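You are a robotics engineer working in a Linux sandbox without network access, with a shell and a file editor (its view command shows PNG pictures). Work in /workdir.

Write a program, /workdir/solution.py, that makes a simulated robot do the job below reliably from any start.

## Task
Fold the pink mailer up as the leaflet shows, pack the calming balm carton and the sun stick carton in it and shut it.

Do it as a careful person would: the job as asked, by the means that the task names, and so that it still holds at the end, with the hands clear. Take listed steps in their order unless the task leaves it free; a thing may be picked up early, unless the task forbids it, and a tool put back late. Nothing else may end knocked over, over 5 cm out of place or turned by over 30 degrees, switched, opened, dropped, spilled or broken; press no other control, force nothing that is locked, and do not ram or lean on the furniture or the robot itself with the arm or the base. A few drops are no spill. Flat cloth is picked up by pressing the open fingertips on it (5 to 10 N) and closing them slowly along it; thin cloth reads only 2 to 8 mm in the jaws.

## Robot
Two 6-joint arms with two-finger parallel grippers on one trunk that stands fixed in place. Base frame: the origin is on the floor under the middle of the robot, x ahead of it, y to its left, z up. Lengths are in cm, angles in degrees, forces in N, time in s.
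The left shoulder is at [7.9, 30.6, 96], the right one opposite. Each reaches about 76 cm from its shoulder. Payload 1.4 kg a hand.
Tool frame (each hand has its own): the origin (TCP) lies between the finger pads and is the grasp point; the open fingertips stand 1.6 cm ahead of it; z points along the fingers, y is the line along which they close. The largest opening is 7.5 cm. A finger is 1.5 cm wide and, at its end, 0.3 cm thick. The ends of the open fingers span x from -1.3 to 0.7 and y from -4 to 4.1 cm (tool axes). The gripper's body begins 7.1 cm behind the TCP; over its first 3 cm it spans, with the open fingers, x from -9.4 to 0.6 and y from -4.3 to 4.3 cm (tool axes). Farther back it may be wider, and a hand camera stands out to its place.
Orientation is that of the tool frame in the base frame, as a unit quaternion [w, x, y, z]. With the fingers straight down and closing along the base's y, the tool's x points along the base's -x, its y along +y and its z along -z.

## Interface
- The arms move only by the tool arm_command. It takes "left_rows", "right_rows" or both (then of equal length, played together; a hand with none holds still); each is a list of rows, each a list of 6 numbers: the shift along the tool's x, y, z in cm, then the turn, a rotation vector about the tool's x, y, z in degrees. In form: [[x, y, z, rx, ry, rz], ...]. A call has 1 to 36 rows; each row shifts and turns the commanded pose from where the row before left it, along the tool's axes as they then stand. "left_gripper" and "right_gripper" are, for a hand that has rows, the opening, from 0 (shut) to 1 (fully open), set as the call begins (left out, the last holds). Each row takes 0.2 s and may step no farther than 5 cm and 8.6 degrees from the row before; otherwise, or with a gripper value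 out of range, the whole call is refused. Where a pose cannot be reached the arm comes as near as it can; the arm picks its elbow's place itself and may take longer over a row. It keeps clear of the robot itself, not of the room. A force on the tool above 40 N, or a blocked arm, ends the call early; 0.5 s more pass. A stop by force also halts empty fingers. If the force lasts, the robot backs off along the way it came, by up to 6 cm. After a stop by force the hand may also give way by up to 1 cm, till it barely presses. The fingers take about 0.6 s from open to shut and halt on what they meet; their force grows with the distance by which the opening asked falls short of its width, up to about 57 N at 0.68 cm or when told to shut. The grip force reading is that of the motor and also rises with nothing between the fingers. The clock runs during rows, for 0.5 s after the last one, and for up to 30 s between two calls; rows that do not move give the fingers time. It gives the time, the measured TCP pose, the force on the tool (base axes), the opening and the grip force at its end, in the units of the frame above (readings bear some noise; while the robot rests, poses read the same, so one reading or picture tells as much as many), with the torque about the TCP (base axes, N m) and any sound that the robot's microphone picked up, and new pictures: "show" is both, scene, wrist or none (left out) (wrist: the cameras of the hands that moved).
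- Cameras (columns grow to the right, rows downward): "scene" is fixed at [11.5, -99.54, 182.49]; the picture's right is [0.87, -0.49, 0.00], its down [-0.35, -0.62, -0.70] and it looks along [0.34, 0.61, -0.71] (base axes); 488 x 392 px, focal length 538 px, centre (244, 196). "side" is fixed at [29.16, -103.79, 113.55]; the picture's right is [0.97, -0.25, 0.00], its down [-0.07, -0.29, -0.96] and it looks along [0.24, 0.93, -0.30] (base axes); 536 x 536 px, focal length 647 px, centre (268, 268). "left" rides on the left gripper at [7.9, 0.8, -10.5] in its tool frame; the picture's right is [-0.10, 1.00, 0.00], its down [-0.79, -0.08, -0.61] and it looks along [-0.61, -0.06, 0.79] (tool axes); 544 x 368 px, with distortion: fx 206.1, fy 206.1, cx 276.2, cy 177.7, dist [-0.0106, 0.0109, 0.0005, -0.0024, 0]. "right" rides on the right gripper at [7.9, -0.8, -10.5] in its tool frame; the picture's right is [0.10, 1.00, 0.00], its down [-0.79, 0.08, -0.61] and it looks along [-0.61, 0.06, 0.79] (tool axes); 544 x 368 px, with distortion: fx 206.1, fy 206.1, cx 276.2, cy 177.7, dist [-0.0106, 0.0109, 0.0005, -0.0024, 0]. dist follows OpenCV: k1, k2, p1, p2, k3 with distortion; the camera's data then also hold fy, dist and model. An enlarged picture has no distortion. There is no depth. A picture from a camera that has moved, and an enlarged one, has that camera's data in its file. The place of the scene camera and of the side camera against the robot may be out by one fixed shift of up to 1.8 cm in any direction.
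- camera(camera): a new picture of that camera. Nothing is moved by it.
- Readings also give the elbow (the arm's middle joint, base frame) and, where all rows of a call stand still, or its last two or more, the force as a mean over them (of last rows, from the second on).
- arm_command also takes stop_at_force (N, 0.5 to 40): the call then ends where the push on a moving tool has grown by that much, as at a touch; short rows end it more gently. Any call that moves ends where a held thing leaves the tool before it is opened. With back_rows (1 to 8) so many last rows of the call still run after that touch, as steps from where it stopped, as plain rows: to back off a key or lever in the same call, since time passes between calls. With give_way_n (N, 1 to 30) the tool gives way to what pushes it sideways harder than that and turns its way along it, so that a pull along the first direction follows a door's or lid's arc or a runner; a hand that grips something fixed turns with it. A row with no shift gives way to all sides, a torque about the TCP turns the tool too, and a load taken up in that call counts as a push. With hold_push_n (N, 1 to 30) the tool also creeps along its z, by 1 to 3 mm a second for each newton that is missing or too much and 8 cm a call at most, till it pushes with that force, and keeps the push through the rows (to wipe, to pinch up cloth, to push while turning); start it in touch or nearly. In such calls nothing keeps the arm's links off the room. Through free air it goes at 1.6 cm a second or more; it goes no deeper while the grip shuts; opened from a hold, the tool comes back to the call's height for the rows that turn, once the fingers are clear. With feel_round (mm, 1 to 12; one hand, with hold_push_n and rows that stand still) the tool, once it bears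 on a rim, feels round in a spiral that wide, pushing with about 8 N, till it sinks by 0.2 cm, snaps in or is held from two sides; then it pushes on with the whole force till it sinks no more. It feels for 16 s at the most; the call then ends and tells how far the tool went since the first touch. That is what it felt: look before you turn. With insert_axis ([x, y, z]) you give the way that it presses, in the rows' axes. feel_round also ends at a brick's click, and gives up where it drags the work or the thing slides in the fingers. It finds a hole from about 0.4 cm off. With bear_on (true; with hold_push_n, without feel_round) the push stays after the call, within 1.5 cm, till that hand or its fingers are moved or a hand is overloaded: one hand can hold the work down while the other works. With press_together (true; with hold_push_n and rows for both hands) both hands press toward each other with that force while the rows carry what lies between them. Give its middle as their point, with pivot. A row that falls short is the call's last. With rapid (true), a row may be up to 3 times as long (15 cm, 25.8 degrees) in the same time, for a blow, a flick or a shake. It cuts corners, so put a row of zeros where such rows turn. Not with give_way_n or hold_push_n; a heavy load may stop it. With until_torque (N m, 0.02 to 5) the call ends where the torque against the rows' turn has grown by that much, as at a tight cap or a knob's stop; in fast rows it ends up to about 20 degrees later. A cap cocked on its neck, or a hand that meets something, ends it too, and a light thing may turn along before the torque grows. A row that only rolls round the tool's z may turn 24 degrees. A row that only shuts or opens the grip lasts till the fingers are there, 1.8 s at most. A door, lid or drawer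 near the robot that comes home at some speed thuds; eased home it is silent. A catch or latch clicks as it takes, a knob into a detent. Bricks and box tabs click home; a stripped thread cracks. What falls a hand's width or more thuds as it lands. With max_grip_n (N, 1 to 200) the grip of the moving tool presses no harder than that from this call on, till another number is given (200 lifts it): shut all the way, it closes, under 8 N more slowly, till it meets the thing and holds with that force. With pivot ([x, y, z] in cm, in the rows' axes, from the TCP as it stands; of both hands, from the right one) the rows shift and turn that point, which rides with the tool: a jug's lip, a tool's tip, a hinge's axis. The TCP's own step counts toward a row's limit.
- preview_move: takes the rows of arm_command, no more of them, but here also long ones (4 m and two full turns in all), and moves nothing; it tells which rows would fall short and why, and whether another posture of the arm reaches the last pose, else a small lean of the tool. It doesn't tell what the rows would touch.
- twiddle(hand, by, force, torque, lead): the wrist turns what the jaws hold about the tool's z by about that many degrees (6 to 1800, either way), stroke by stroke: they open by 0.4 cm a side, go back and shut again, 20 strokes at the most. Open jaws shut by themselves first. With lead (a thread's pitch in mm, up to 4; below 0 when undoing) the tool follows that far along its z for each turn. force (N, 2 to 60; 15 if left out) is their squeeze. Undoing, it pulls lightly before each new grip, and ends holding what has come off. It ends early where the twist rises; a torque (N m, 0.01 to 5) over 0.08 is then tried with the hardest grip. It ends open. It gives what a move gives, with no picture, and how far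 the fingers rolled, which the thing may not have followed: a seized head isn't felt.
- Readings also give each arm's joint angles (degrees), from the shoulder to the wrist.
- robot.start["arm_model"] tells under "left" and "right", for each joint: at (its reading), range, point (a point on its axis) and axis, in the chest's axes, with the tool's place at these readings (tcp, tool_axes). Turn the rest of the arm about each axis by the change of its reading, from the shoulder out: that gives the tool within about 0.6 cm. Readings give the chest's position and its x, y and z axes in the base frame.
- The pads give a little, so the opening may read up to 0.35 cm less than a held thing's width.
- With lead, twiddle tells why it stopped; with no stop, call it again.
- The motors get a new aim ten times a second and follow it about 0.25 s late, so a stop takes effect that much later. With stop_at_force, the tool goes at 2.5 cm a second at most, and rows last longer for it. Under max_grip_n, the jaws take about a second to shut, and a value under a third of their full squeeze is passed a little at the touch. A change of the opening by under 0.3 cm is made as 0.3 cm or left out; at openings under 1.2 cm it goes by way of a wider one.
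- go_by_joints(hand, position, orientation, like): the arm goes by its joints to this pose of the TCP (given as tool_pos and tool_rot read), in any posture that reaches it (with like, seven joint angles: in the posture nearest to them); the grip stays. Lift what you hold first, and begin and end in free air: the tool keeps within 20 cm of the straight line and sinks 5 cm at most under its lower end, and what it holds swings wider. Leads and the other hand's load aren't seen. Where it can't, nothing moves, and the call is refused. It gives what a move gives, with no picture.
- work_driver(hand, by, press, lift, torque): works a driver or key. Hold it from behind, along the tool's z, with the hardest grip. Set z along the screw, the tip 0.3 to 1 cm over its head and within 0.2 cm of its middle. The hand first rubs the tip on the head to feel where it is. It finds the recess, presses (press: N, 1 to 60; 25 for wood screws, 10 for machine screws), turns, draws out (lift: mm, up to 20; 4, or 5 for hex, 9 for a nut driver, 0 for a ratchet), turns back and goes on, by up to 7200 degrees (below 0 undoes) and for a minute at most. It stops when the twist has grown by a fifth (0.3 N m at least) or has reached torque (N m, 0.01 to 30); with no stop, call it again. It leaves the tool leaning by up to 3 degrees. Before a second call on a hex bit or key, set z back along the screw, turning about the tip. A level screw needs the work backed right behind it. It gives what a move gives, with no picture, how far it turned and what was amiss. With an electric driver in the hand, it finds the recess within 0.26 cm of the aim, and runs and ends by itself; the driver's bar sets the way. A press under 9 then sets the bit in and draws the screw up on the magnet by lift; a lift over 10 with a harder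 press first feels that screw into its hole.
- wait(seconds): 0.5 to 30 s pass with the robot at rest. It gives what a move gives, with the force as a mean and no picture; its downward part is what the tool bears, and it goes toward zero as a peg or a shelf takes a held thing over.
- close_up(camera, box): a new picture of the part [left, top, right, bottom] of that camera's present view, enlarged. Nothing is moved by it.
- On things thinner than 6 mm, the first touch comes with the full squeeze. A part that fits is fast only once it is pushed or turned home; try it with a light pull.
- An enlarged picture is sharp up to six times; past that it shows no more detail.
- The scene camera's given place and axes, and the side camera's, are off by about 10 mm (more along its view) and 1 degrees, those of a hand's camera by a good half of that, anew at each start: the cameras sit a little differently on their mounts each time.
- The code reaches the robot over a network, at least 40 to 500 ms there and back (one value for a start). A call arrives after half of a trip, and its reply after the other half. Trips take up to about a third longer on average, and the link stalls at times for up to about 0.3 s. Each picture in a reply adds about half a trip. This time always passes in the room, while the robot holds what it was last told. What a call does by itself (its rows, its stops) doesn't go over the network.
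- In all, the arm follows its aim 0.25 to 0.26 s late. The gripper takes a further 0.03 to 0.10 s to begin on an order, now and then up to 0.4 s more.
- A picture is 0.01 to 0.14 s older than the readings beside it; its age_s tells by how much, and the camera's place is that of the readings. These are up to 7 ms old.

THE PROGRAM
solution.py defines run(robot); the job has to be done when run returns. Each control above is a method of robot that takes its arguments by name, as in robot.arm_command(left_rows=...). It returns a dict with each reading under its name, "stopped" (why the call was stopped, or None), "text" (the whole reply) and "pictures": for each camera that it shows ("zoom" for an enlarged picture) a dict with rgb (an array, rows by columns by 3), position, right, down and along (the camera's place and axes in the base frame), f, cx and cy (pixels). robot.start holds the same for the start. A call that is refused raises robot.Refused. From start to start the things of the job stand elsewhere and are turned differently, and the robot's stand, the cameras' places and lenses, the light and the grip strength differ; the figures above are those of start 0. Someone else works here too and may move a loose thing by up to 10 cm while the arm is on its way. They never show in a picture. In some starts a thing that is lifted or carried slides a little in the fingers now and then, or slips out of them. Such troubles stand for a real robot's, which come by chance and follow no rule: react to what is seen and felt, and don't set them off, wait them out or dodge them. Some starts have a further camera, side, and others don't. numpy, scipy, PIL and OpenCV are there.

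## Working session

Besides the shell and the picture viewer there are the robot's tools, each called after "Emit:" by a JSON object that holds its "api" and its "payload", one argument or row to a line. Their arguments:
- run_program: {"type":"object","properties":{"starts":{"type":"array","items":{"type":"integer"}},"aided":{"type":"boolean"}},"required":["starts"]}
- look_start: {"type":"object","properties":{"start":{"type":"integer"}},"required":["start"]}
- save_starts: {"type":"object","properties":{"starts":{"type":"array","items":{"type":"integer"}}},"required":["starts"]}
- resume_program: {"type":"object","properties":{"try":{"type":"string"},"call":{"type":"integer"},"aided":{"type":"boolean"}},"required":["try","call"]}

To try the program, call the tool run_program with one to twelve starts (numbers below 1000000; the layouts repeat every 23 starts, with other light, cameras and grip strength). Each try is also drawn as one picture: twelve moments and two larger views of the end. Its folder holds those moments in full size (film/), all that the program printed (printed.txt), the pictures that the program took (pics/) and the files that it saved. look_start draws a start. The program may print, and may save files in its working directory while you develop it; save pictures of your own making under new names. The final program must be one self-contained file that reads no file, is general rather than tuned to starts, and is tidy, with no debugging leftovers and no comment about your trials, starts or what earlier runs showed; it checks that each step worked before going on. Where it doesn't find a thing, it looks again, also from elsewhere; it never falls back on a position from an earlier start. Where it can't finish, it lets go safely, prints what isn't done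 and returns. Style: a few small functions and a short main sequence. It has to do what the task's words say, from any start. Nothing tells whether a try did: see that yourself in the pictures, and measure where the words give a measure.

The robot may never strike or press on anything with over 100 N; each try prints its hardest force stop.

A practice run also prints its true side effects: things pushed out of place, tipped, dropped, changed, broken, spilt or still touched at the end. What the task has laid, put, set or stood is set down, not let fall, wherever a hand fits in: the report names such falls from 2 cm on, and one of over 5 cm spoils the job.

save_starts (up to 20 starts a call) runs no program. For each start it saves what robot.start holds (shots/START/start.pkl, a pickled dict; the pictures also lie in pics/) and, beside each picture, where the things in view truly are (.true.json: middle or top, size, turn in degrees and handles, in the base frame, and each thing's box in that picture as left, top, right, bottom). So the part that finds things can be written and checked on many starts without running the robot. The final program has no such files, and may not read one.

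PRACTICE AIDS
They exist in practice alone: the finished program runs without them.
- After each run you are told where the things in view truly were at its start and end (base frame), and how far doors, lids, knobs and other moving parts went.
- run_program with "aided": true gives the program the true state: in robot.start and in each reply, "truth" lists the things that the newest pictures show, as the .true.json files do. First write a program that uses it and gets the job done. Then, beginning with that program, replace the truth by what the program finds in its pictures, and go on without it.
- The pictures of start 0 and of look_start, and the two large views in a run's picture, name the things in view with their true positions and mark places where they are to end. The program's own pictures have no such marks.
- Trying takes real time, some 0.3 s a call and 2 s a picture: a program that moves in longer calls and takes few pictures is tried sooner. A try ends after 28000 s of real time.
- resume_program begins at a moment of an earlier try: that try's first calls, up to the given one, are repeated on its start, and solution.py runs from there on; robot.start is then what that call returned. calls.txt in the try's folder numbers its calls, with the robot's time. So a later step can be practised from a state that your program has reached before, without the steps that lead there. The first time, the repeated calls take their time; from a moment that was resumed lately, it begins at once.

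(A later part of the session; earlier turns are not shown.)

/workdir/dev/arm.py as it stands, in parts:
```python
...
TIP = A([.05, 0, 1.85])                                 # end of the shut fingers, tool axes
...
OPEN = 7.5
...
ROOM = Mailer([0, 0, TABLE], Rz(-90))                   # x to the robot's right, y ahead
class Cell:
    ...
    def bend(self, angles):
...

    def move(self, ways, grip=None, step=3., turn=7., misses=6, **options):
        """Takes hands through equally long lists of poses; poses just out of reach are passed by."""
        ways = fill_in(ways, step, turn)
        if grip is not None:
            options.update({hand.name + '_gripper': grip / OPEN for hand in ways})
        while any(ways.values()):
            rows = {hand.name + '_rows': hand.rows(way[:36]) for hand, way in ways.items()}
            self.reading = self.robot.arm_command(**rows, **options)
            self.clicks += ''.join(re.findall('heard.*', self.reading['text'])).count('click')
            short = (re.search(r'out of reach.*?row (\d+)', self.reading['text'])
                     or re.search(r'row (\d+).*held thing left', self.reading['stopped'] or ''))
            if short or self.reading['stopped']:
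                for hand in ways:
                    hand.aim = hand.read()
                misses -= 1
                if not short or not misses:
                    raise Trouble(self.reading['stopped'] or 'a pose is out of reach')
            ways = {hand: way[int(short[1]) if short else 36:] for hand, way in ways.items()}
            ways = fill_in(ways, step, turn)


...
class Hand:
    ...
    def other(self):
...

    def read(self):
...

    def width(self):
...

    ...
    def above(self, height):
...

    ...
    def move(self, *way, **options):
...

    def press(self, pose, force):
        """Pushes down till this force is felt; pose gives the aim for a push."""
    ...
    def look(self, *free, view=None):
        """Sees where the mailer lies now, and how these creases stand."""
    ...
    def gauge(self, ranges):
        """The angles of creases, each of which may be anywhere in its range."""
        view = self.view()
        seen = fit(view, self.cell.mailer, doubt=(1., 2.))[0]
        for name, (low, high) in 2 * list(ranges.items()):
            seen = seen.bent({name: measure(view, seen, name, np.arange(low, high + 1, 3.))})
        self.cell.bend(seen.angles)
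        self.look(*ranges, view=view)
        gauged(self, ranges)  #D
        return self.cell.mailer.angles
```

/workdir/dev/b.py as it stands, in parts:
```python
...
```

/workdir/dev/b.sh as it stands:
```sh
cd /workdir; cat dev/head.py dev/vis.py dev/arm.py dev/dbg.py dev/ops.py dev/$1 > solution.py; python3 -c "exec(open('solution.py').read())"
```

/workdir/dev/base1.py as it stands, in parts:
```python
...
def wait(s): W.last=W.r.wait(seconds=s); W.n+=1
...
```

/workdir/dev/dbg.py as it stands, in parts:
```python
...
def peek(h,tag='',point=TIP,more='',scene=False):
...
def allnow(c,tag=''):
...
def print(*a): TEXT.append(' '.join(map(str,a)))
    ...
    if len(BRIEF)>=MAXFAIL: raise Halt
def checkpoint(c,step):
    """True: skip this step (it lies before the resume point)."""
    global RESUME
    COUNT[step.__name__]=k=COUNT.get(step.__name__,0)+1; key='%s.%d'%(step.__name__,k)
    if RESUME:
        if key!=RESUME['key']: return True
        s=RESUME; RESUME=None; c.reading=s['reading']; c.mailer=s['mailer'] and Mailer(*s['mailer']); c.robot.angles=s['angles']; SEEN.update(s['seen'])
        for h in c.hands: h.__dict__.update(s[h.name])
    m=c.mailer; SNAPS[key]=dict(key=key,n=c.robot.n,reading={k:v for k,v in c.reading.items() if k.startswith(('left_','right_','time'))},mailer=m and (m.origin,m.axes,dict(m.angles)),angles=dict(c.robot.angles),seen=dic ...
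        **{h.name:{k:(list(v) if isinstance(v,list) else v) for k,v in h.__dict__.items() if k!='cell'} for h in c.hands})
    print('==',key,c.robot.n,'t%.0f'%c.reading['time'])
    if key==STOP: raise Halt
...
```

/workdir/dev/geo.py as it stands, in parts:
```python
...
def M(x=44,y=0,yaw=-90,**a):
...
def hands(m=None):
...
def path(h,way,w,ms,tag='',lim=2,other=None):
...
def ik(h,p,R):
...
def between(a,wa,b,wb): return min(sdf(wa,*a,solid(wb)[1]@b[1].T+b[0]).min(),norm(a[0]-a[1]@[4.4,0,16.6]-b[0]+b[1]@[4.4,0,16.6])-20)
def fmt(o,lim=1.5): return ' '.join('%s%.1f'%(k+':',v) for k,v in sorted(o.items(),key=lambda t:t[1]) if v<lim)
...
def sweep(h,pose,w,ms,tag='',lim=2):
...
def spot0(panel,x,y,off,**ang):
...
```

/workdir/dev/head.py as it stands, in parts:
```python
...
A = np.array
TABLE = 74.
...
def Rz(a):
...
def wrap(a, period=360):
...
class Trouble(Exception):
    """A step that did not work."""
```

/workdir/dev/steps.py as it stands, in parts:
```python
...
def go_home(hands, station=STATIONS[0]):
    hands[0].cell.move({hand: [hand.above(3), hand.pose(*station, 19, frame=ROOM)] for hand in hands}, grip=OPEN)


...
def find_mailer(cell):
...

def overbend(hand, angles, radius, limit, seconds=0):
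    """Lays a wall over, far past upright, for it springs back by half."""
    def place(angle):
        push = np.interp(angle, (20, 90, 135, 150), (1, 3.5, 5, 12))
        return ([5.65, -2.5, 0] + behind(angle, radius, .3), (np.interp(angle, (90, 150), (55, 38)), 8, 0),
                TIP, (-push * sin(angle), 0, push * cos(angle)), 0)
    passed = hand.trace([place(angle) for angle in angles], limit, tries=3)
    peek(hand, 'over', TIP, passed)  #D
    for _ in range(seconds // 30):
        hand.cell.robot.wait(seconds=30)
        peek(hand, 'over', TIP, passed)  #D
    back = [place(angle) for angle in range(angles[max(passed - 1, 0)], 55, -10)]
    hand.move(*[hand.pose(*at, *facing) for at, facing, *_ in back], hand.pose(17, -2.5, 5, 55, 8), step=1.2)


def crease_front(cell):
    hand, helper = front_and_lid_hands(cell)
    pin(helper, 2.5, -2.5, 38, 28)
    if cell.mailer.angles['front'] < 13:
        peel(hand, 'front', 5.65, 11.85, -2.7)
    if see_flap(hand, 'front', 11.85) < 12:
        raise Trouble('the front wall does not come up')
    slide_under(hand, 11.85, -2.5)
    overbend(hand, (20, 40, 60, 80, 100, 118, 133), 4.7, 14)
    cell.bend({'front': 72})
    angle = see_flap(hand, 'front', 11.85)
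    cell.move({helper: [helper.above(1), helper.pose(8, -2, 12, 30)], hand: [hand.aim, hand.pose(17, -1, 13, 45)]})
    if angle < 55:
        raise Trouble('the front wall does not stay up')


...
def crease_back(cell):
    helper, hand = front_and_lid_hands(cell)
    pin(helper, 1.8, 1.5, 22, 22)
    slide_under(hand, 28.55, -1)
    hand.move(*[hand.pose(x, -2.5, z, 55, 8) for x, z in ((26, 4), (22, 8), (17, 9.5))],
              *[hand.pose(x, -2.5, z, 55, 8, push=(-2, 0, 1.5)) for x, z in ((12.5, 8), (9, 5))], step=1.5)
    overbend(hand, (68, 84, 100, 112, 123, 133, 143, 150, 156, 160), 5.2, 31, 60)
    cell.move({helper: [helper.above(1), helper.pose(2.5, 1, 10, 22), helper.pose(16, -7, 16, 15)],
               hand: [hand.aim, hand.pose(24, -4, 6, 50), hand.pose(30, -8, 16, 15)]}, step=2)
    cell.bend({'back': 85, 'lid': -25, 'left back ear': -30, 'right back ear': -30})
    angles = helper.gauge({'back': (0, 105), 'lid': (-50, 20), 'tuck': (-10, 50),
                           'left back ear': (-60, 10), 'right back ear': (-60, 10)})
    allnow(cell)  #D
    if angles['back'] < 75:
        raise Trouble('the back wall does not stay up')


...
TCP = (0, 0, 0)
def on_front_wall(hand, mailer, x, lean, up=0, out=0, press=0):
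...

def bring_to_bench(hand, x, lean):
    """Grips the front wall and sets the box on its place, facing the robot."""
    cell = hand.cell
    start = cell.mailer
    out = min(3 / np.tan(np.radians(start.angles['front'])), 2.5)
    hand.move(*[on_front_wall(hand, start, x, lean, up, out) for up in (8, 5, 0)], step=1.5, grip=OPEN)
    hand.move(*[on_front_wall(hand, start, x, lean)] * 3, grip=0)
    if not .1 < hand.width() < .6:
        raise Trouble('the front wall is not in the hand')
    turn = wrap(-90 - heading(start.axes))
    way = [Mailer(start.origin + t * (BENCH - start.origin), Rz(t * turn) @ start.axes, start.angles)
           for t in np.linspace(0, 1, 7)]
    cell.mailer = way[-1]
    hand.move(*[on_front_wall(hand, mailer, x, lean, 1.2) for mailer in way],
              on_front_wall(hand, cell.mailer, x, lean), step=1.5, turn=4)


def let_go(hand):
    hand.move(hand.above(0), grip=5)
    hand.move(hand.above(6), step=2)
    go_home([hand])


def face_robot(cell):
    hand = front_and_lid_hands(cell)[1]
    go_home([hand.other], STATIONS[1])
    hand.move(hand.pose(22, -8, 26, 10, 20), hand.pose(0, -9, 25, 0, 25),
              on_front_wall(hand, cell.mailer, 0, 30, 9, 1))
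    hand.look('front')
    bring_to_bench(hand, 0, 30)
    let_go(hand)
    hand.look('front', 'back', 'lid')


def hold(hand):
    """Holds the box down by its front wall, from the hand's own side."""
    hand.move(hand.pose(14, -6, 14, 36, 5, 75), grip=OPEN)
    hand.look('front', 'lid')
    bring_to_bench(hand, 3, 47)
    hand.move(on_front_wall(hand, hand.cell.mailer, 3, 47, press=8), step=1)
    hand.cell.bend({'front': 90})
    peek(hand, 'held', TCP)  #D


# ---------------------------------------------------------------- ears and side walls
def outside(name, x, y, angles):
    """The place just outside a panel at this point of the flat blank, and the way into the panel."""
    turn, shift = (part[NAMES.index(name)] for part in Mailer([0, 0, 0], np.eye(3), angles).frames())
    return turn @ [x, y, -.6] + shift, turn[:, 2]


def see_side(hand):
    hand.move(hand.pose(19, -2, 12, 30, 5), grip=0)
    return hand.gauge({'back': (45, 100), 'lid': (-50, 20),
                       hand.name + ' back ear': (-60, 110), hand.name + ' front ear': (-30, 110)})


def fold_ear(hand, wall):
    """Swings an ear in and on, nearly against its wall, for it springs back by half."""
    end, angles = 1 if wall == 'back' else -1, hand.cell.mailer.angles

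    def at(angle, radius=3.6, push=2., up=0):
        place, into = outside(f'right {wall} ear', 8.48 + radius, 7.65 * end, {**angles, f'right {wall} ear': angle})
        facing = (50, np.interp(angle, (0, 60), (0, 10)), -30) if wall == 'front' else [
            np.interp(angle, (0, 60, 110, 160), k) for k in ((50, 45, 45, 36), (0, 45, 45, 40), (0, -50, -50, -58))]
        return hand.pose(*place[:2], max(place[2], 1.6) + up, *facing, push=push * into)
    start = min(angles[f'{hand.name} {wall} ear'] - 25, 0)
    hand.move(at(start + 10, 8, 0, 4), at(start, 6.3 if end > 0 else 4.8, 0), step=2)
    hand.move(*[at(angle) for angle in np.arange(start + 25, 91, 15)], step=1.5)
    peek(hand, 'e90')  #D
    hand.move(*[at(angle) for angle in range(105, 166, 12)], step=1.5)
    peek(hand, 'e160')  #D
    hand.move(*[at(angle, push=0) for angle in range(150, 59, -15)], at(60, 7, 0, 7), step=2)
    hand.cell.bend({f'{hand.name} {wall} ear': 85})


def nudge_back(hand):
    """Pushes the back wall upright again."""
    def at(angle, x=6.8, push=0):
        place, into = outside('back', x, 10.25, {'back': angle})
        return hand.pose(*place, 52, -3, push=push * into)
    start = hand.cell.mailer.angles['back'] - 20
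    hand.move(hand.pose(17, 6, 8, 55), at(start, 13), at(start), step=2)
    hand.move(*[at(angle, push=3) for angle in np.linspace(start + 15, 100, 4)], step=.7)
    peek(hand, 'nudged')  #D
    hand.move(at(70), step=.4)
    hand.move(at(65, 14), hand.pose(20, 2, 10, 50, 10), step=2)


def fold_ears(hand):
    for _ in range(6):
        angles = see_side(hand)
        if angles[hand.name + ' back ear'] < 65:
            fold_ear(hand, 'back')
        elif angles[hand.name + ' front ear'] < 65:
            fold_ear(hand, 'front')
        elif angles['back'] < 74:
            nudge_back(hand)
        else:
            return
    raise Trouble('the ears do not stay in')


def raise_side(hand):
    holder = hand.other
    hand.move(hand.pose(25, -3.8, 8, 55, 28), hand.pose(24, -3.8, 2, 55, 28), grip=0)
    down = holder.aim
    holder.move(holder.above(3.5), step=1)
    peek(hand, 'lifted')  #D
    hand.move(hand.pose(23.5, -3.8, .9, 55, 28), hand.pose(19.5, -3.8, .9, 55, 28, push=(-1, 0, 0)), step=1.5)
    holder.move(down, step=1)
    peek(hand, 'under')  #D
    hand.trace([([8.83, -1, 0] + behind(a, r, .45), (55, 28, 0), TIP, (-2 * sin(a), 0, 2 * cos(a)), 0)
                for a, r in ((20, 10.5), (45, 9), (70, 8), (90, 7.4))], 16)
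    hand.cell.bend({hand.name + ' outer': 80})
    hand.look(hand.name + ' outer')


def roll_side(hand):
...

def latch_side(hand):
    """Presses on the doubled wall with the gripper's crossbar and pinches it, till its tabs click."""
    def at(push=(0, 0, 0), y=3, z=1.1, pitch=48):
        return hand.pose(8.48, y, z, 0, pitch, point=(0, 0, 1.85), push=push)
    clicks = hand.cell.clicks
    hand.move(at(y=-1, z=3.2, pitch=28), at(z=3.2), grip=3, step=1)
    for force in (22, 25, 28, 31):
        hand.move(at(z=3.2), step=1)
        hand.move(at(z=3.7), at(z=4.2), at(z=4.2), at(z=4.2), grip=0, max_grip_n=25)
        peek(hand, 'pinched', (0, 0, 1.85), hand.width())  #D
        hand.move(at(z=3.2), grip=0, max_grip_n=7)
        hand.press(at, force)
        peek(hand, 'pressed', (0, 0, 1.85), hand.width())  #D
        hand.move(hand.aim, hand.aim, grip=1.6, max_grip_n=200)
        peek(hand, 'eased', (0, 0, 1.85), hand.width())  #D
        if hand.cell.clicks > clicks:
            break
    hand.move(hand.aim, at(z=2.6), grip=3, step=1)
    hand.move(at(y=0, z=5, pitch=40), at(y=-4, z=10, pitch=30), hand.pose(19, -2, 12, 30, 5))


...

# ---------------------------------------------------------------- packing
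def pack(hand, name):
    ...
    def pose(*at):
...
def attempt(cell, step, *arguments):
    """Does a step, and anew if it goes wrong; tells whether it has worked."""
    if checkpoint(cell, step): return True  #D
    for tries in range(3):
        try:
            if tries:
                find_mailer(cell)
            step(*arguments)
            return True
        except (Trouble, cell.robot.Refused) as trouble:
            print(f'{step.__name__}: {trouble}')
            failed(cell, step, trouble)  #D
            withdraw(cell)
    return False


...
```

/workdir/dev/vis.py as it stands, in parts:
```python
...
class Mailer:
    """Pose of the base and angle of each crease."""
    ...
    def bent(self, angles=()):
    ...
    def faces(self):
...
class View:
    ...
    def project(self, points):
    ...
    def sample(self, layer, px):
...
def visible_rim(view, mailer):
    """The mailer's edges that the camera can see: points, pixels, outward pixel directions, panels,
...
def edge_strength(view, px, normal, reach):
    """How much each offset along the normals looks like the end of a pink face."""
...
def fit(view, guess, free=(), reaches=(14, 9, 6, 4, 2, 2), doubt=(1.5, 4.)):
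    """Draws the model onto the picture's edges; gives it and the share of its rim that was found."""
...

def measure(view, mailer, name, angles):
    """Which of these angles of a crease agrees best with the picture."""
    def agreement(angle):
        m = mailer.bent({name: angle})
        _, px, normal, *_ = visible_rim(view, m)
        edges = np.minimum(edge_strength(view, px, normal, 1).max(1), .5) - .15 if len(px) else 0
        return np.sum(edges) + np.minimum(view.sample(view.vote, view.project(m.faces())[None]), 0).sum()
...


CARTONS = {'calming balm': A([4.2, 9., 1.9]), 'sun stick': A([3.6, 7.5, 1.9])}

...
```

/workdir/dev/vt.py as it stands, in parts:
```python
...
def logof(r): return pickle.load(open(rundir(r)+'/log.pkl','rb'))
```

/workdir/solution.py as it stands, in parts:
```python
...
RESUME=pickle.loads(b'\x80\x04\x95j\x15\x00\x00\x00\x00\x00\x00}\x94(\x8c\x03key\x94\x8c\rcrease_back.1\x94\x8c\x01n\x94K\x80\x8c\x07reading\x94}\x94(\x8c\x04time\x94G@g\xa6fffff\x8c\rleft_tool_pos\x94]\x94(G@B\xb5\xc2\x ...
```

Emit:
{"api": "resume_program", "payload": {
  "try": "068_start19",
  "call": 128,
  "aided": true
}}

```text
start 19: the program ran to its end; ended at 426 s after 82 calls; force stops 0; side effects: care box front is still touched; picture: runs/069_start19/film.png
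truly, at the start (base frame, cm): pink mailer middle [52.7, -2.4, 74.1], turned 67.0 degrees; calming balm carton middle [37.0, 26.8, 74.9], turned 88.0 degrees; pink mailer inside top [52.3, -2.3, 74.3], turned 67.0 degrees; sun stick carton middle [38.6, -30.3, 74.9], turned 70.0 degrees; pink mailer right lid wing middle [40.4, 13.5, 74.1], turned to 0.0 degrees (shut 90.0, open 0.0); pink mailer tuck flap middle [28.9, 7.5, 74.1], turned to -0.0 degrees (shut 90.0, open 0.0); pink mailer lid middle [36.6, 4.3, 74.1], turned to -0.0 degrees (shut 90.0, open 0.0); pink mailer right back ear middle [48.9, 11.0, 74.1], turned to 0.0 degrees (shut 90.0, open 0.0); pink mailer left lid wing middle [32.7, -5.0, 74.1], turned to 0.0 degrees (shut 90.0, open 0.0); pink mailer left back ear middle [40.4, -9.3, 74.1], turned to 0.0 degrees (shut 90.0, open 0.0); pink mailer back wall middle [44.5, 1.0, 74.1], turned to -0.0 degrees (shut 90.0, open 0.0); pink mailer left inner wall middle [45.4, -19.9, 74.1], turned to 0.0 degrees (shut 90.0, open 0.0); pink mailer left wall top middle [46.7, -16.7, 74.1], turned to 0.0 degrees (shut 90.0, open 0.0); pink mailer left outer wall middle [48.0, -13.5, 74.1], turned to -0.0 degrees (shut 90.0, open 0.0); pink mailer right outer wall middle [57.3, 8.6, 74.1], turned to -0.0 degrees (shut 90.0, open 0.0); pink mailer right wall top middle [58.6, 11.8, 74.1], turned to 0.0 degrees (shut 90.0, open 0.0)
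truly, at the end (base frame, cm): pink mailer middle [40.8, -0.4, 74.1], turned -84.0 degrees; calming balm carton middle [44.1, 47.2, 74.9], turned 90.0 degrees; pink mailer inside top [41.2, -0.3, 74.3], turned -84.0 degrees; sun stick carton middle [44.1, -46.4, 74.9], turned 89.0 degrees; pink mailer front wall middle [35.2, -0.9, 77.3], turned to 90.3 degrees (shut 90.0, open 0.0); pink mailer left front ear middle [34.1, 10.0, 77.2], turned to 0.0 degrees (shut 90.0, open 0.0); pink mailer left outer wall middle [39.6, 11.6, 74.2], turned to 0.3 degrees (shut 90.0, open 0.0); pink mailer right front ear middle [38.5, -9.2, 77.2], turned to 88.7 degrees (shut 90.0, open 0.0); pink mailer back wall middle [47.0, 0.2, 77.3], turned to 80.0 degrees (shut 90.0, open 0.0); pink mailer right inner wall middle [42.7, -19.2, 74.2], turned to -0.0 degrees (shut 90.0, open 0.0); pink mailer right wall top middle [42.3, -15.8, 74.2], turned to -0.0 degrees (shut 90.0, open 0.0); pink mailer left wall top middle [39.3, 15.0, 74.2], turned to 0.0 degrees (shut 90.0, open 0.0); pink mailer right back ear middle [45.4, -8.6, 77.6], turned to 86.8 degrees (shut 90.0, open 0.0); pink mailer right outer wall middle [42.0, -12.3, 74.2], turned to 0.5 degrees (shut 90.0, open 0.0); pink mailer left back ear middle [47.3, 10.9, 76.9], turned to -34.4 degrees (shut 90.0, open 0.0); pink mailer right lid wing middle [52.0, -9.4, 84.6], turned to -1.3 degrees (shut 90.0, open 0.0)
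truly, parts that move: pink mailer right lid wing turns from 90 (shut) to 0 (open) degrees: 0 at the start, -6.1 to 0.1 on the way, -1.3 at the end; pink mailer tuck flap turns from 90 (shut) to 0 (open) degrees: -0 at the start, -0 to 48.2 on the way, 15.1 at the end; pink mailer lid turns from 90 (shut) to 0 (open) degrees: -0 at the start, -55.1 to 9.6 on the way, -29.2 at the end; pink mailer right back ear turns from 90 (shut) to 0 (open) degrees: 0 at the start, -74.6 to 166.3 on the way, 86.8 at the end; pink mailer left lid wing turns from 90 (shut) to 0 (open) degrees: 0 at the start, 0 to 0.1 on the way, 0.1 at the end; pink mailer left back ear turns from 90 (shut) to 0 (open) degrees: 0 at the start, -74.6 to 0.1 on the way, -34.4 at the end; pink mailer back wall turns from 90 (shut) to 0 (open) degrees: -0 at the start, -0 to 159.9 on the way, 80 at the end; pink mailer left inner wall turns from 90 (shut) to 0 (open) degrees: 0 at the start, 0 to 0 on the way, -0 at the end
== crease_back.1 128 t189
130 pin r q0.87 d0.9,1  
   press 19 22
151 t9 l [-0.  -2.4  1.7] want [ 0.9 -2.5  2.2] lead [-0.9 -0.  -1.9] F [ 9 -1 16] # B=150 L=-41 T=15 rG=-6 lBE=-39 rBE=-39
152 over l [-0.  -2.6  1.6] 10 F [ 9 -1 16] # lBE=-43 rBE=-43
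154 over l [ 0.1 -2.5  1.9] 10 F [ 9 -1 16] # B=160 L=-55 lBE=-74 rBE=-74
156 over l [ 0.2 -2.3  2.5] 10 F [ 9 -1 16] 
159 crease_back r q0.94 d0.8,1 rBE~-39 # B=92 L=-29 rG=-1 lBE=-43
   gauge B 92(92) L -28(-29) T 15(15) lBE -44(-43) rBE -39(-75)
162  t=290 F=66 B=92 L=-29 T=15 lBE=-43 
== face_robot.1 162 t290
165 face_robot l q0.91 d2.7,4  # rBE=-43
172 face_robot l q0.91 d2.0,3 lBE~-44 # M40.8,-1.5 y-88 t0 lBE=-34
== close_side.1 172 t314
174 hold l q0.87 d1.4,4 lBE~-44 # B=87
179 held l [ 3.  -5.6  4.8]  F [ 2 -1 13] # M40.8,-0.4 y-85 t0 F=90
181 see_side r q0.91 d0.2,0 lBE~-44 
   gauge B 87(86) L -29(-29) rBE -49(-42) rFE -1(0)
  !! 182 fold_ear  ["right(row 10: the arm can't take that pose from this posture; short by 1.2 cm and 1.0 degrees)"]
  !! 183 fold_ear  ["right(row 1: the arm can't take that pose from this posture; short by 0.9 cm and 1.0 degrees)"]
  !! 184 fold_ear  ["right(row 1: the arm can't take that pose from this posture; short by 0.8 cm and 1.0 degrees)"]
  !! 185 fold_ear  ["right(row 1: the arm can't take that pose from this posture; short by 1.5 cm and 1.0 degrees)"]
  !! 186 fold_ear  ["right(row 2: the arm can't take that pose from this posture; short by 0.8 cm and 0.0 degrees)"]
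189 e90 r [9.4 2.1 1.7]  F [ 1  0 -1] # rBE=85
191 e160 r [5.7 4.5 1.8]  F [ 0 -1  1] # M40.8,-0.4 y-84 t0 B=80 rBE=166
194 see_side r q0.92 d0.1,0 lBE~-44 # rBE=87
   gauge B 81(80) L -29(-29) rBE 87(87) rFE -0(0)
197 e90 r [ 9.2 -2.2  2.1]  F [2 0 0] # rFE=84
199 e160 r [ 5.6 -4.2  1.4]  F [2 1 1] # rFE=168
202 see_side r q0.94 d0.2,0 lBE~-44 # rFE=89
   gauge B 81(80) L -29(-29) rBE 87(87) rFE 86(89)
205  t=363 F=90 B=80 rFE=89 lBE=-34 rBE=87 
210  t=363 F=90 B=80 rFE=89 lBE=-34 rBE=87
```

```bash
cd /workdir && cat > dev/x3.py <<'E'
def close_side(hand):
    c=hand.cell
    hand.other.aim=hand.other.read(); hand.aim=hand.read()
    c.bend({'back':80,'lid':-29,'front':90,'right back ear':87,'right front ear':88,'left back ear':-34})
    hand.look('back','lid')
    for k in range(2):
        nudge_back(hand); see_side(hand)
    raise_side(hand); allnow(c)
    raise Halt
E
python3 - <<'E'
import pickle,glob
d=pickle.load(open('/workdir/runs/069_start19/snap.pkl','rb')); print(d.keys())
E
tail -8 runs/069_start19/calls.txt | cut -c1-200; grep -c . runs/069_start19/calls.txt
```

```text
dict_keys(['crease_back.1', 'face_robot.1', 'close_side.1'])
203 363.7 s camera
204 364.0 s camera
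205 364.2 s camera
206 395.0 s wait
207 425.6 s wait
208 425.8 s camera
209 426.0 s camera
210 426.3 s camera
210
```

```bash
cd /workdir && cat > dev/x3.py <<'E'
def close_side(hand):
    c=hand.cell; c.reading=c.robot.start; c.robot.n=207
    hand.other.aim=hand.other.read(); hand.aim=hand.read()
    c.mailer=Mailer([41,0,TABLE],Rz(-86),c.mailer.angles)
    c.bend({'back':80,'lid':-29,'front':90,'right back ear':87,'right front ear':88,'left back ear':-34})
    hand.look('back','lid')
    hand.other.move(on_front_wall(hand.other,c.mailer,3,47,press=8),step=1)
    for k in range(2):
        nudge_back(hand); see_side(hand)
    raise_side(hand); allnow(c)
    raise Halt
E
python3 dev/b.py from=069_start19/close_side.1 verb=1 extra=x3
```

```text
resume 069_start19 172
1321 lines
```

Emit:
{"api": "resume_program", "payload": {
  "try": "069_start19",
  "call": 207,
  "aided": true
}}

```text
start 19: the program ran to its end; ended at 472 s after 33 calls; force stops 0; side effects: care box front is still touched; picture: runs/070_start19/film.png
truly, at the start (base frame, cm): pink mailer middle [52.7, -2.4, 74.1], turned 67.0 degrees; calming balm carton middle [37.0, 26.8, 74.9], turned 88.0 degrees; pink mailer inside top [52.3, -2.3, 74.3], turned 67.0 degrees; sun stick carton middle [38.6, -30.3, 74.9], turned 70.0 degrees; pink mailer right lid wing middle [40.4, 13.5, 74.1], turned to 0.0 degrees (shut 90.0, open 0.0); pink mailer tuck flap middle [28.9, 7.5, 74.1], turned to -0.0 degrees (shut 90.0, open 0.0); pink mailer lid middle [36.6, 4.3, 74.1], turned to -0.0 degrees (shut 90.0, open 0.0); pink mailer right back ear middle [48.9, 11.0, 74.1], turned to 0.0 degrees (shut 90.0, open 0.0); pink mailer left lid wing middle [32.7, -5.0, 74.1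], turned to 0.0 degrees (shut 90.0, open 0.0); pink mailer left back ear middle [40.4, -9.3, 74.1], turned to 0.0 degrees (shut 90.0, open 0.0); pink mailer back wall middle [44.5, 1.0, 74.1], turned to -0.0 degrees (shut 90.0, open 0.0); pink mailer left inner wall middle [45.4, -19.9, 74.1], turned to 0.0 degrees (shut 90.0, open 0.0); pink mailer left wall top middle [46.7, -16.7, 74.1], turned to 0.0 degrees (shut 90.0, open 0.0); pink mailer left outer wall middle [48.0, -13.5, 74.1], turned to -0.0 degrees (shut 90.0, open 0.0); pink mailer right outer wall middle [57.3, 8.6, 74.1], turned to -0.0 degrees (shut 90.0, open 0.0); pink mailer right wall top middle [58.6, 11.8, 74.1], turned to 0.0 degrees (shut 90.0, open 0.0)
truly, at the end (base frame, cm): pink mailer middle [40.6, 0.1, 74.2], turned -82.0 degrees; calming balm carton middle [44.1, 47.2, 74.9], turned 90.0 degrees; pink mailer inside top [41.0, 0.1, 74.3], turned -82.0 degrees; sun stick carton middle [44.1, -46.4, 74.9], turned 89.0 degrees; pink mailer front wall middle [34.9, -0.7, 77.3], turned to 88.3 degrees (shut 90.0, open 0.0); pink mailer right front ear middle [38.5, -8.8, 77.2], turned to 88.6 degrees (shut 90.0, open 0.0); pink mailer right back ear middle [45.3, -8.0, 77.5], turned to 86.7 degrees (shut 90.0, open 0.0); pink mailer right outer wall middle [42.2, -11.8, 74.2], turned to 0.7 degrees (shut 90.0, open 0.0); pink mailer left front ear middle [33.4, 10.2, 77.2], turned to 0.0 degrees (shut 90.0, open 0.0); pink mailer right wall top middle [42.6, -15.3, 74.2], turned to 0.0 degrees (shut 90.0, open 0.0); pink mailer right inner wall middle [43.1, -18.7, 74.3], turned to 0.0 degrees (shut 90.0, open 0.0); pink mailer right lid wing middle [51.6, -8.6, 84.9], turned to 0.1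 degrees (shut 90.0, open 0.0); pink mailer left outer wall middle [39.0, 12.0, 74.2], turned to 0.2 degrees (shut 90.0, open 0.0); pink mailer back wall middle [46.6, 0.9, 77.3], turned to 81.3 degrees (shut 90.0, open 0.0); pink mailer left wall top middle [38.5, 15.4, 74.2], turned to 0.0 degrees (shut 90.0, open 0.0); pink mailer left back ear middle [46.6, 11.5, 76.9], turned to -34.4 degrees (shut 90.0, open 0.0)
truly, parts that move: pink mailer right lid wing turns from 90 (shut) to 0 (open) degrees: 0 at the start, -6.1 to 5 on the way, 0.1 at the end; pink mailer tuck flap turns from 90 (shut) to 0 (open) degrees: -0 at the start, -0 to 20.9 on the way, 15.1 at the end; pink mailer lid turns from 90 (shut) to 0 (open) degrees: -0 at the start, -55.1 to 9.6 on the way, -26.4 at the end; pink mailer right back ear turns from 90 (shut) to 0 (open) degrees: 0 at the start, -74.6 to 166.3 on the way, 86.7 at the end; pink mailer left lid wing turns from 90 (shut) to 0 (open) degrees: 0 at the start, 0 to 0.1 on the way, 0.1 at the end; pink mailer left back ear turns from 90 (shut) to 0 (open) degrees: 0 at the start, -74.6 to 0.1 on the way, -34.4 at the end; pink mailer back wall turns from 90 (shut) to 0 (open) degrees: -0 at the start, -0 to 159.9 on the way, 81.3 at the end; pink mailer left inner wall turns from 90 (shut) to 0 (open) degrees: 0 at the start, 0 to 0 on the way, -0 at the end
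== close_side.1 172 t314
208 close_side r q0.95 d0.4,0  # M40.8,-0.4 y-84 t0 F=90 B=80 rFE=89 rBE=87
212 nudged r [8.8 4.7 4.4]  F [5 0 2] # M41.2,-0.8 y-82 t0 F=87 B=92 L=-28 rG=4
216 see_side r q0.90 d0.5,0  # B=81 rG=1
   gauge B 82(81) L -28(-28) rBE 87(87) rFE 91(89)
219 nudged r [8.9 5.3 4.5]  F [ 4 -2  2] # M41.4,-0.7 y-81 t0 B=92 rG=5
223 see_side r q0.96 d0.2,0  # B=81 rG=0
   gauge B 82(81) L -27(-26) rBE 87(87) rFE 88(89)
226 lifted r [25.4 -2.5  3.6]  F [0 1 0] # M40.3,0.4 y-82 t4 F=90 rO=4
229 under r [20.6 -2.7  1. ]  F [ 1 -1  1] # M40.5,0.1 y-82 t0 rO=1
236 t3 r [10.5 -0.2  7.2] want [ 9.3 -1.   7.6] lead [ 0.4  0.6 -0.1] F [ 1 -1  0] 
237 raise_side r q0.54 d1.4,1 rO~70 
240  t=470 F=88 B=81 rFE=89 lBE=-34 rBE=87
```

```bash
cd /workdir; cat dev/vt.py; python3 dev/lg.py 068_start19 + 191 198 213
cat > dev/g14.py <<'E'
exec(open('/workdir/dev/geo.py').read())
Z=(0,0,0)
for X in (40,41.5,43):
  c,L,R=hands(M(X)); wp=R.pose(8.48,3,3.2,0,48,point=(0,0,1.85)); print('X',X)
  base=dict(F=90,L=-27,T=20,rO=90,rW=62,rI=118,rFE=90,rBE=90)
  m1=M(X,0,-90,**base,B=80,lBE=-35); m2=M(X,0,-90,**base,B=90,lBE=0)
  for lean,pitch in ((40,0),(45,0),(50,0)):
    P=L.pose(11.6,6.6,4.2,lean,pitch,-90,Z); Q=L.pose(11.6,5.65,4.2,lean,pitch,-90,Z)
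    sweep(L,P,7.5,[m1],('open',lean,'h%.0f'%between(P,7.5,wp,.9))); sweep(L,Q,.3,[m2],('shut',lean,'h%.0f'%between(Q,.3,wp,.9)))
  path(L,[L.pose(3,-5.65,4.3,47,0,90,Z),L.pose(5,-5.65,11,47,0,90,Z),L.pose(19,-3,14,40,5,45),L.pose(21,1,12,40,5,-45),L.pose(17,6.6,9,45,0,-90,Z),L.pose(11.6,6.6,4.2,45,0,-90,Z)],5,[m1],'way',2.5,(wp,.9))
  # back ear approach
  for e in (-74,-60,-50,-35):
    for r,up in ((8,4),(6.3,0),(3.6,0)):
      p,n=spot0('rBE',8.48+r,7.65,-.6,B=86,rBE=e); P=R.pose(*p[:2],max(p[2],1.6)+up,50,0,0); print((e,r),fmt(ik(R,*P)[0],9),end=' | ')
  print()
E
python3 dev/g14.py
```

```text
for f in 'head vis arm dbg steps'.split(): exec(open('/workdir/dev/%s.py'%f).read())
import sys,json,time,glob; sys.path.insert(0,'/workdir/dev'); from mont import mont
def draw(v,m,col=(0,255,0),im=None,k=1):
    if im is None: im=cv2.resize(v.rgb[...,::-1].astype(np.uint8),None,fx=k,fy=k,interpolation=cv2.INTER_CUBIC)
    for p in visible_rim(v,m)[1]: cv2.circle(im,tuple(np.int32(np.round((p+.5)*k-.5))),0 if k==1 else 1,col,-1)
    return im
def entry(e):
    n,tag,h,r,eye,axes,o,ax,ang=e[:9]; v=View(r['pictures'][h]); v.eye,v.axes=eye,axes; return v,Mailer(o,ax,ang)
def rundir(r): return glob.glob('/workdir/runs/%s*'%r)[0]
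def logof(r): return pickle.load(open(rundir(r)+'/log.pkl','rb'))
X 40
('open', 40, 'h5') lBE:0.7
('shut', 40, 'h5') lBE:-0.0 B:1.3
('open', 45, 'h5') lBE:0.7 lI:1.1 table:1.5
('shut', 45, 'h5') lBE:-0.0 lI:1.1 B:1.3 table:1.5
('open', 50, 'h5') lI:0.2 table:0.6 lBE:0.7
('shut', 50, 'h5') lBE:-0.0 lI:0.2 table:0.6 B:1.2
way lBE:-0.5 other:0.7 lI:1.1 F:1.6 lFE:1.6 table:1.8 B:2.3 lO:2.3 base:2.3 lG:2.4
(-74, 8) reach:2.1 | (-74, 6.3) reach:3.8 | (-74, 3.6) reach:6.5 | (-60, 8) reach:2.6 | (-60, 6.3) reach:4.2 | (-60, 3.6) reach:6.7 | (-50, 8) reach:3.2 | (-50, 6.3) reach:4.7 | (-50, 3.6) reach:6.9 | (-35, 8) reach:4.4 | (-35, 6.3) reach:5.7 | (-35, 3.6) reach:7.4 | 
X 41.5
('open', 40, 'h5') lBE:0.7
('shut', 40, 'h5') lBE:-0.0 B:1.3
('open', 45, 'h5') lBE:0.7 lI:1.1 table:1.5
('shut', 45, 'h5') lBE:-0.0 lI:1.1 B:1.3 table:1.5
('open', 50, 'h5') lI:0.2 table:0.6 lBE:0.7
('shut', 50, 'h5') lBE:-0.0 lI:0.2 table:0.6 B:1.2
way lBE:-0.5 other:0.7 lI:1.1 F:1.6 lFE:1.6 table:1.8 B:2.3 lO:2.3 base:2.3 lG:2.4
(-74, 8) reach:0.6 | (-74, 6.3) reach:2.3 | (-74, 3.6) reach:5.0 | (-60, 8) reach:1.1 | (-60, 6.3) reach:2.7 | (-60, 3.6) reach:5.1 | (-50, 8) reach:1.7 | (-50, 6.3) reach:3.2 | (-50, 3.6) reach:5.4 | (-35, 8) reach:2.9 | (-35, 6.3) reach:4.1 | (-35, 3.6) reach:5.9 | 
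X 43
('open', 40, 'h5') lBE:0.7
('shut', 40, 'h5') lBE:-0.0 B:1.3
('open', 45, 'h5') lBE:0.7 lI:1.1 table:1.5
('shut', 45, 'h5') lBE:-0.0 lI:1.1 B:1.3 table:1.5
('open', 50, 'h5') lI:0.2 table:0.6 lBE:0.7
('shut', 50, 'h5') lBE:-0.0 lI:0.2 table:0.6 B:1.2
way lBE:-0.5 other:0.7 lI:1.1 F:1.6 lFE:1.6 table:1.8 B:2.3 lO:2.3 base:2.3 lG:2.4
(-74, 8) reach:-0.9 | (-74, 6.3) reach:0.8 | (-74, 3.6) reach:3.4 | (-60, 8) reach:-0.4 | (-60, 6.3) reach:1.2 | (-60, 3.6) reach:3.6 | (-50, 8) reach:0.2 | (-50, 6.3) reach:1.6 | (-50, 3.6) reach:3.9 | (-35, 8) reach:1.4 | (-35, 6.3) reach:2.6 | (-35, 3.6) reach:4.4 | 
```

View /workdir/m0.png

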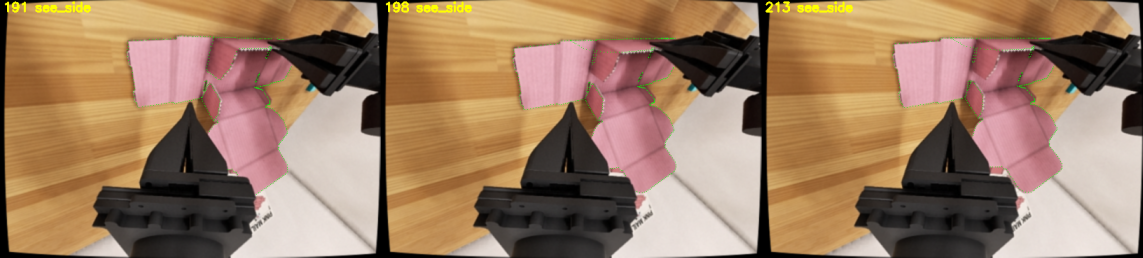

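```bash
cd /workdir && python3 - <<'E'
exec(open('/workdir/dev/vt.py').read())
for run,ns in (('070',(223,226,229)),('068_start9',(184,187,248,251,254)),('068_start0',(247,))):
  for e in logof(run):
    if e[0] in ns:
        r=e[3]; t={x['name'][12:]:x for x in r['truth']}
        print(run,e[0],e[1],'L',A(r['left_tool_pos']) if 'left_tool_pos' in r else '', 'R',A(r['right_tool_pos']) if 'right_tool_pos' in r else '',{k:v['centre'] for k,v in t.items() if k in('','right inner wall','left inner wall','front wall')})
E
python3 dev/lg.py 070 223 226 229
```

```text
(no output)
```

View /workdir/m0.png

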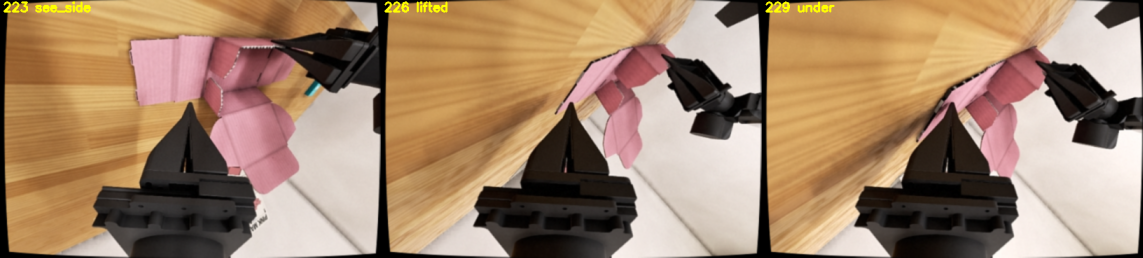

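```bash
cd /workdir && sed -i 's/^import sys,json/print=builtins.print\nimport sys,json/' dev/vt.py && python3 - <<'E'
exec(open('/workdir/dev/vt.py').read())
for run,ns in (('070',(223,226,229)),('068_start9',(184,187,248,251,254)),('068_start0',(244,247,))):
  for e in logof(run):
    if e[0] in ns:
        r=e[3]; t={x['name'][12:]:x for x in r['truth']}
        print(run,e[0],e[1],'L',A(r['left_tool_pos']) if 'left_tool_pos' in r else '', 'R',A(r['right_tool_pos']) if 'right_tool_pos' in r else '',{k:v['centre'] for k,v in t.items() if k in('','right inner wall','left inner wall','front wall')})
E
```

```text
070 223 see_side L  R  {'': [41.4, -0.7, 74.2], 'front wall': [35.6, -1.5, 77.3], 'right inner wall': [44.2, -19.4, 74.2]}
070 226 lifted L  R  {'': [40.3, 0.4, 74.8], 'front wall': [34.7, -0.6, 77.9], 'right inner wall': [43.1, -18.2, 74.2]}
070 229 under L  R  {'': [40.5, 0.1, 74.2], 'front wall': [34.9, -0.7, 77.3], 'right inner wall': [43.1, -18.6, 74.3]}
068_start9 184 see_side L  R  {'': [41.1, 0.1, 74.1], 'front wall': [35.4, -0.2, 77.3], 'right inner wall': [42.0, -18.8, 74.2]}
068_start9 187 lifted L  R  {'': [40.7, 0.4, 76.0], 'front wall': [35.2, 0.0, 80.6], 'right inner wall': [41.8, -18.5, 75.9], 'left inner wall': [39.7, 19.3, 76.4]}
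068_start9 248 see_side L  R  {'': [41.1, -0.3, 74.1], 'front wall': [35.5, -0.1, 77.3], 'right inner wall': [40.9, -8.4, 77.3], 'left inner wall': [41.6, 18.6, 74.2]}
068_start9 251 lifted L  R  {'': [40.5, -0.7, 76.5], 'front wall': [35.0, -0.5, 79.9], 'right inner wall': [40.3, -8.8, 79.8], 'left inner wall': [41.1, 18.2, 76.5]}
068_start9 254 under L  R  {'': [40.8, -1.6, 74.1], 'front wall': [35.2, -1.4, 77.3], 'left inner wall': [41.5, 17.1, 75.6], 'right inner wall': [40.5, -9.8, 77.3]}
068_start0 244 see_side L  R  {'': [41.3, 0.2, 74.2], 'front wall': [35.7, 0.4, 77.3], 'right inner wall': [40.5, -18.7, 74.2]}
068_start0 247 lifted L  R  {'': [40.9, 0.6, 75.7], 'front wall': [35.5, 0.7, 80.0], 'right inner wall': [40.3, -18.3, 75.5], 'left inner wall': [41.5, 19.5, 76.0]}
```

```bash
cd /workdir && python3 - <<'E'
s=open('dev/steps.py').read()
def rep(a,b):
    global s
    assert s.count(a)==1,(s.count(a),a)
    s=s.replace(a,b)
def between(a,b,new):
    global s
    i=s.index(a); j=s.index(b,i); s=s[:i]+new+s[j:]
rep("""    hands[0].cell.move({hand: [hand.above(3), hand.pose(*station, 19, frame=ROOM)] for hand in hands}, grip=OPEN)""",
"""    hands[0].cell.move({hand: [hand.above(3 * (hand.read()[0][2] < TABLE + 17)), hand.pose(*station, 19, frame=ROOM)]
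                        for hand in hands}, grip=OPEN)""")
rep("def overbend(hand, angles, radius, limit, seconds=0):","def overbend(hand, angles, radius, limit, seconds):")
between("    peek(hand, 'over', TIP, passed)  #D\n    for _ in","    back = [place","    hand.cell.robot.wait(seconds=seconds)\n    peek(hand, 'over', TIP, passed)  #D\n")
rep("5.2, 31, 60)","5.2, 31, 12)"); rep("4.7, 14)","4.7, 14, 1)")
between("def bring_to_bench","    turn = wrap(-90",'''def grip_wall(hand, way):
    hand.move(*way, step=1.5, grip=OPEN)
    hand.move(*[way[-1]] * 3, grip=0, max_grip_n=200)
    if not .1 < hand.width() < .6:
        raise Trouble('the wall is not in the hand')


def bring_to_bench(hand, x, lean):
    """Grips the front wall and sets the box on its place, facing the robot."""
    cell = hand.cell
    start = cell.mailer
    out = min(3 / np.tan(np.radians(start.angles['front'])), 2.5)
    grip_wall(hand, [on_front_wall(hand, start, x, lean, up, out) for up in (8, 5, 0)])
    hand.move(on_front_wall(hand, start, x, lean), step=1.5)
''')
between("def let_go(hand)","def face_robot",'''def let_go(hand):
    """Opens the hand and draws it back along its fingers."""
    p, R = hand.read()
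    hand.move((p, R), grip=5)
    hand.move((p - 8 * R[:, 2], R), step=2)
    go_home([hand])


''')
rep('''    peek(hand, 'held', TCP)  #D
''','''    peek(hand, 'held', TCP)  #D


def change_hold(hand, wall):
    """Goes round the open side of the box and holds this wall upright, the back wall by its ear."""
    def on_ear(x, y, z, pitch=0):
        return hand.pose(x, y, z, 42, pitch, -90, TCP)
    mailer = hand.cell.mailer
    way = [on_front_wall(hand, mailer, 3, 47, 0, .5), on_front_wall(hand, mailer, 9, 47, 6, .5),
           hand.pose(19, -3, 14, 40, 5, 45), hand.pose(21, 2, 13, 40, 5, -45), on_ear(17, 6.5, 10), on_ear(11.6, 6.5, 4.3)]
    hand.move(hand.above(0), grip=OPEN)
    grip_wall(hand, way[1:] if wall == 'back' else way[-2::-1])
    hand.move(on_ear(11.6, 5.4, 4, 5) if wall == 'back' else on_front_wall(hand, mailer, 3, 47, press=8), step=.5, turn=2)
''')
between("def see_side(hand)","def fold_ear(",'''def see_side(hand):
    hand.move(hand.pose(19, -5, 12, 30, 12), grip=0)
    return hand.gauge({'back': (45, 100), 'lid': (-50, 20),
                       hand.name + ' back ear': (-60, 110), hand.name + ' front ear': (-30, 110)})


''')
rep("""    start = min(angles[f'{hand.name} {wall} ear'] - 25, 0)
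    hand.move(at(start + 10, 8, 0, 4),""","""    start = np.clip(angles[f'{hand.name} {wall} ear'] - 25, -60, 0)
    hand.move(at(start + 15, 7.5, 0, 4),""")
between("def nudge_back","def raise_side",'''def fold_ears(hand):
    for _ in range(6):
        angles = see_side(hand)
        wall = next((wall for wall in ('back', 'front') if angles[f'{hand.name} {wall} ear'] < 65), None)
        if not wall:
            return
        fold_ear(hand, wall)
    raise Trouble('the ears do not stay in')


''')
rep('''def raise_side(hand):
    holder = hand.other
''','''def raise_side(hand):
    """Gets a finger under the side flap while the other hand lifts the box, and sets the flap upright."""
    holder, outer = hand.other, hand.name + ' outer'
    if hand.cell.mailer.angles[hand.name + ' inner'] > 30:
        return hand.move(*[hand.pose(x, -3.8, z, 55, 28, point=(.05, -3.7, 1.85))
                           for x, z in ((24, 6), (18, 2), (12, 3))], step=1.5, grip=7.4)
''')
rep('''    hand.cell.bend({hand.name + ' outer': 80})
    hand.look(hand.name + ' outer')
''','''    if hand.gauge({outer: (0, 90)})[outer] < 50:
        raise Trouble('the side flap does not come up')
''')
between("def latch_side","# ---------------------------------------------------------------- packing",'''def side_wall(hand, outer, top, inner):
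    return {hand.name + ' outer': outer, hand.name + ' top': top, hand.name + ' inner': inner}


def latch_side(hand):
    """Pinches the doubled wall and presses on it with the gripper's crossbar, till its tabs click.
    They get home only when the ears lie low, that is, with the front and back wall upright."""
    def at(push=(0, 0, 0), y=3, z=1.3, pitch=48):
        return hand.pose(8.48, y, z, 0, pitch, point=(0, 0, 1.85), push=push)
    cell = hand.cell
    first = cell.mailer.angles[hand.other.name + ' top'] < 80
    hand.move(at(y=-1, z=3.2, pitch=28), at(z=3.2), grip=3, step=1)
    for wall in ('back', 'front', 'back', 'front'):
        for _ in range(3):
            if hand.width() > 1.25 or not first:
                hand.move(at(z=2.7), at(z=2.7), grip=2.5, step=1, max_grip_n=200)
                hand.move(at(z=3.2), *[at(z=3.8)] * 4, grip=0, max_grip_n=40)
                peek(hand, 'pinched', (0, 0, 1.85), hand.width())  #D
            if hand.width() < 1.25:
                break
        if first:
            hand.move(at(z=2.2), grip=0, max_grip_n=12)
            change_hold(hand.other, wall)
            peek(hand, 'changed', (0, 0, 1.85), hand.width())  #D
        hand.move(at(z=2.2), grip=0, max_grip_n=5)
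        hand.press(at, 22)
        peek(hand, 'pressed', (0, 0, 1.85), hand.width())  #D
        if cell.clicks:
            break
        hand.move(at(z=2.2), step=1)
    hand.move(at(z=2.2), step=1)
    hand.move(at(z=2.6), grip=3, max_grip_n=200)
    hand.move(at(y=0, z=5, pitch=40), at(y=-4, z=10, pitch=30), hand.pose(19, -5, 12, 30, 12))


def close_side(hand):
    cell = hand.cell
    locked, sprung = side_wall(hand, 90, 90, 90), side_wall(hand, 52, 44, 65)
    if not checkpoint(cell, hold, 1): hold(hand.other)  #D
    if not checkpoint(cell, fold_ears, 1): fold_ears(hand)  #D
    if not checkpoint(cell, raise_side, 1): raise_side(hand)  #D
    cell.bend(sprung)
    cell.clicks = 0
    if not checkpoint(cell, roll_side, 1): roll_side(hand)  #D
    if not checkpoint(cell, latch_side, 1): latch_side(hand)  #D
    let_go(hand.other)
    if hand.choose(locked, sprung) is sprung:
        raise Trouble('the side wall is not locked')
    cell.bend({name: 90 for name in ('front', 'back', hand.name + ' front ear', hand.name + ' back ear')})
    go_home([hand])


''')
rep("""            if tries:
                find_mailer(cell)
""","""            if tries:
                with contextlib.suppress(Trouble):
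                    find_mailer(cell)
""")
open('dev/steps.py','w').write(s)

s=open('dev/vis.py').read()
between("def measure(","CARTONS =",'''def agreement(view, mailer):
    """How well the model's edges and faces match the picture."""
    _, px, normal, *_ = visible_rim(view, mailer)
    edges = np.minimum(edge_strength(view, px, normal, 1).max(1), .5) - .15 if len(px) else 0
    return np.sum(edges) + np.minimum(view.sample(view.vote, view.project(mailer.faces())[None]), 0).sum()


''')
open('dev/vis.py','w').write(s)

s=open('dev/arm.py').read()
rep("""            seen = seen.bent({name: measure(view, seen, name, np.arange(low, high + 1, 3.))})""",
"""            seen = max((seen.bent({name: a}) for a in np.arange(low, high + 1, 3.)), key=lambda m: agreement(view, m))""")
s=s.rstrip('\n')+'''

    def choose(self, *shapes):
        """Which of these sets of angles the mailer has."""
        view = self.view()
        scores = [agreement(view, fit(view, self.cell.mailer.bent(shape), doubt=(1., 2.))[0]) for shape in shapes]
        print('   choose', A(scores))  #D
        self.cell.bend(shapes[np.argmax(scores)])
        self.look(view=view)
        return shapes[np.argmax(scores)]
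'''
rep("misses=6","misses=10")
open('dev/arm.py','w').write(s)

s=open('dev/dbg.py').read()
between("def checkpoint(c,step):","        s=RESUME;",'''def checkpoint(c,step,sub=0):
    """True: skip this step (it lies before the resume point)."""
    global RESUME
    if sub: key='%s.%d'%(step.__name__,COUNT['close_side'])
    else: COUNT[step.__name__]=k=COUNT.get(step.__name__,0)+1; key='%s.%d'%(step.__name__,k)
    if not RESUME:
        while key in SNAPS: key+='+'
    if RESUME:
        name,_,num=RESUME['key'].rstrip('+').partition('.')
        if key=='close_side.'+num and name in('hold','fold_ears','raise_side','roll_side','latch_side'): return False
        if key!=RESUME['key'].rstrip('+'): return True
''')
open('dev/dbg.py','w').write(s)
E
grep -n "measure(" dev/*.py | grep -v _old | head; python3 dev/b.py from=068_start4/close_side.1 verb=1 stop=pack.1
```

```text
dev/t2.py:12:                a=measure(v,m,n,np.arange(-60,166,4)); k=[k for k in LONG if LONG[k]==n][0]
resume 068_start4 167
1340 lines
```

```bash
cd /workdir && sed -i "s/^        name,_,num=RESUME/        c.mailer=ROOM; name,_,num=RESUME/" dev/dbg.py && python3 dev/b.py from=068_start4/close_side.1 verb=1 stop=pack.1
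```

```text
resume 068_start4 167
1340 lines
```

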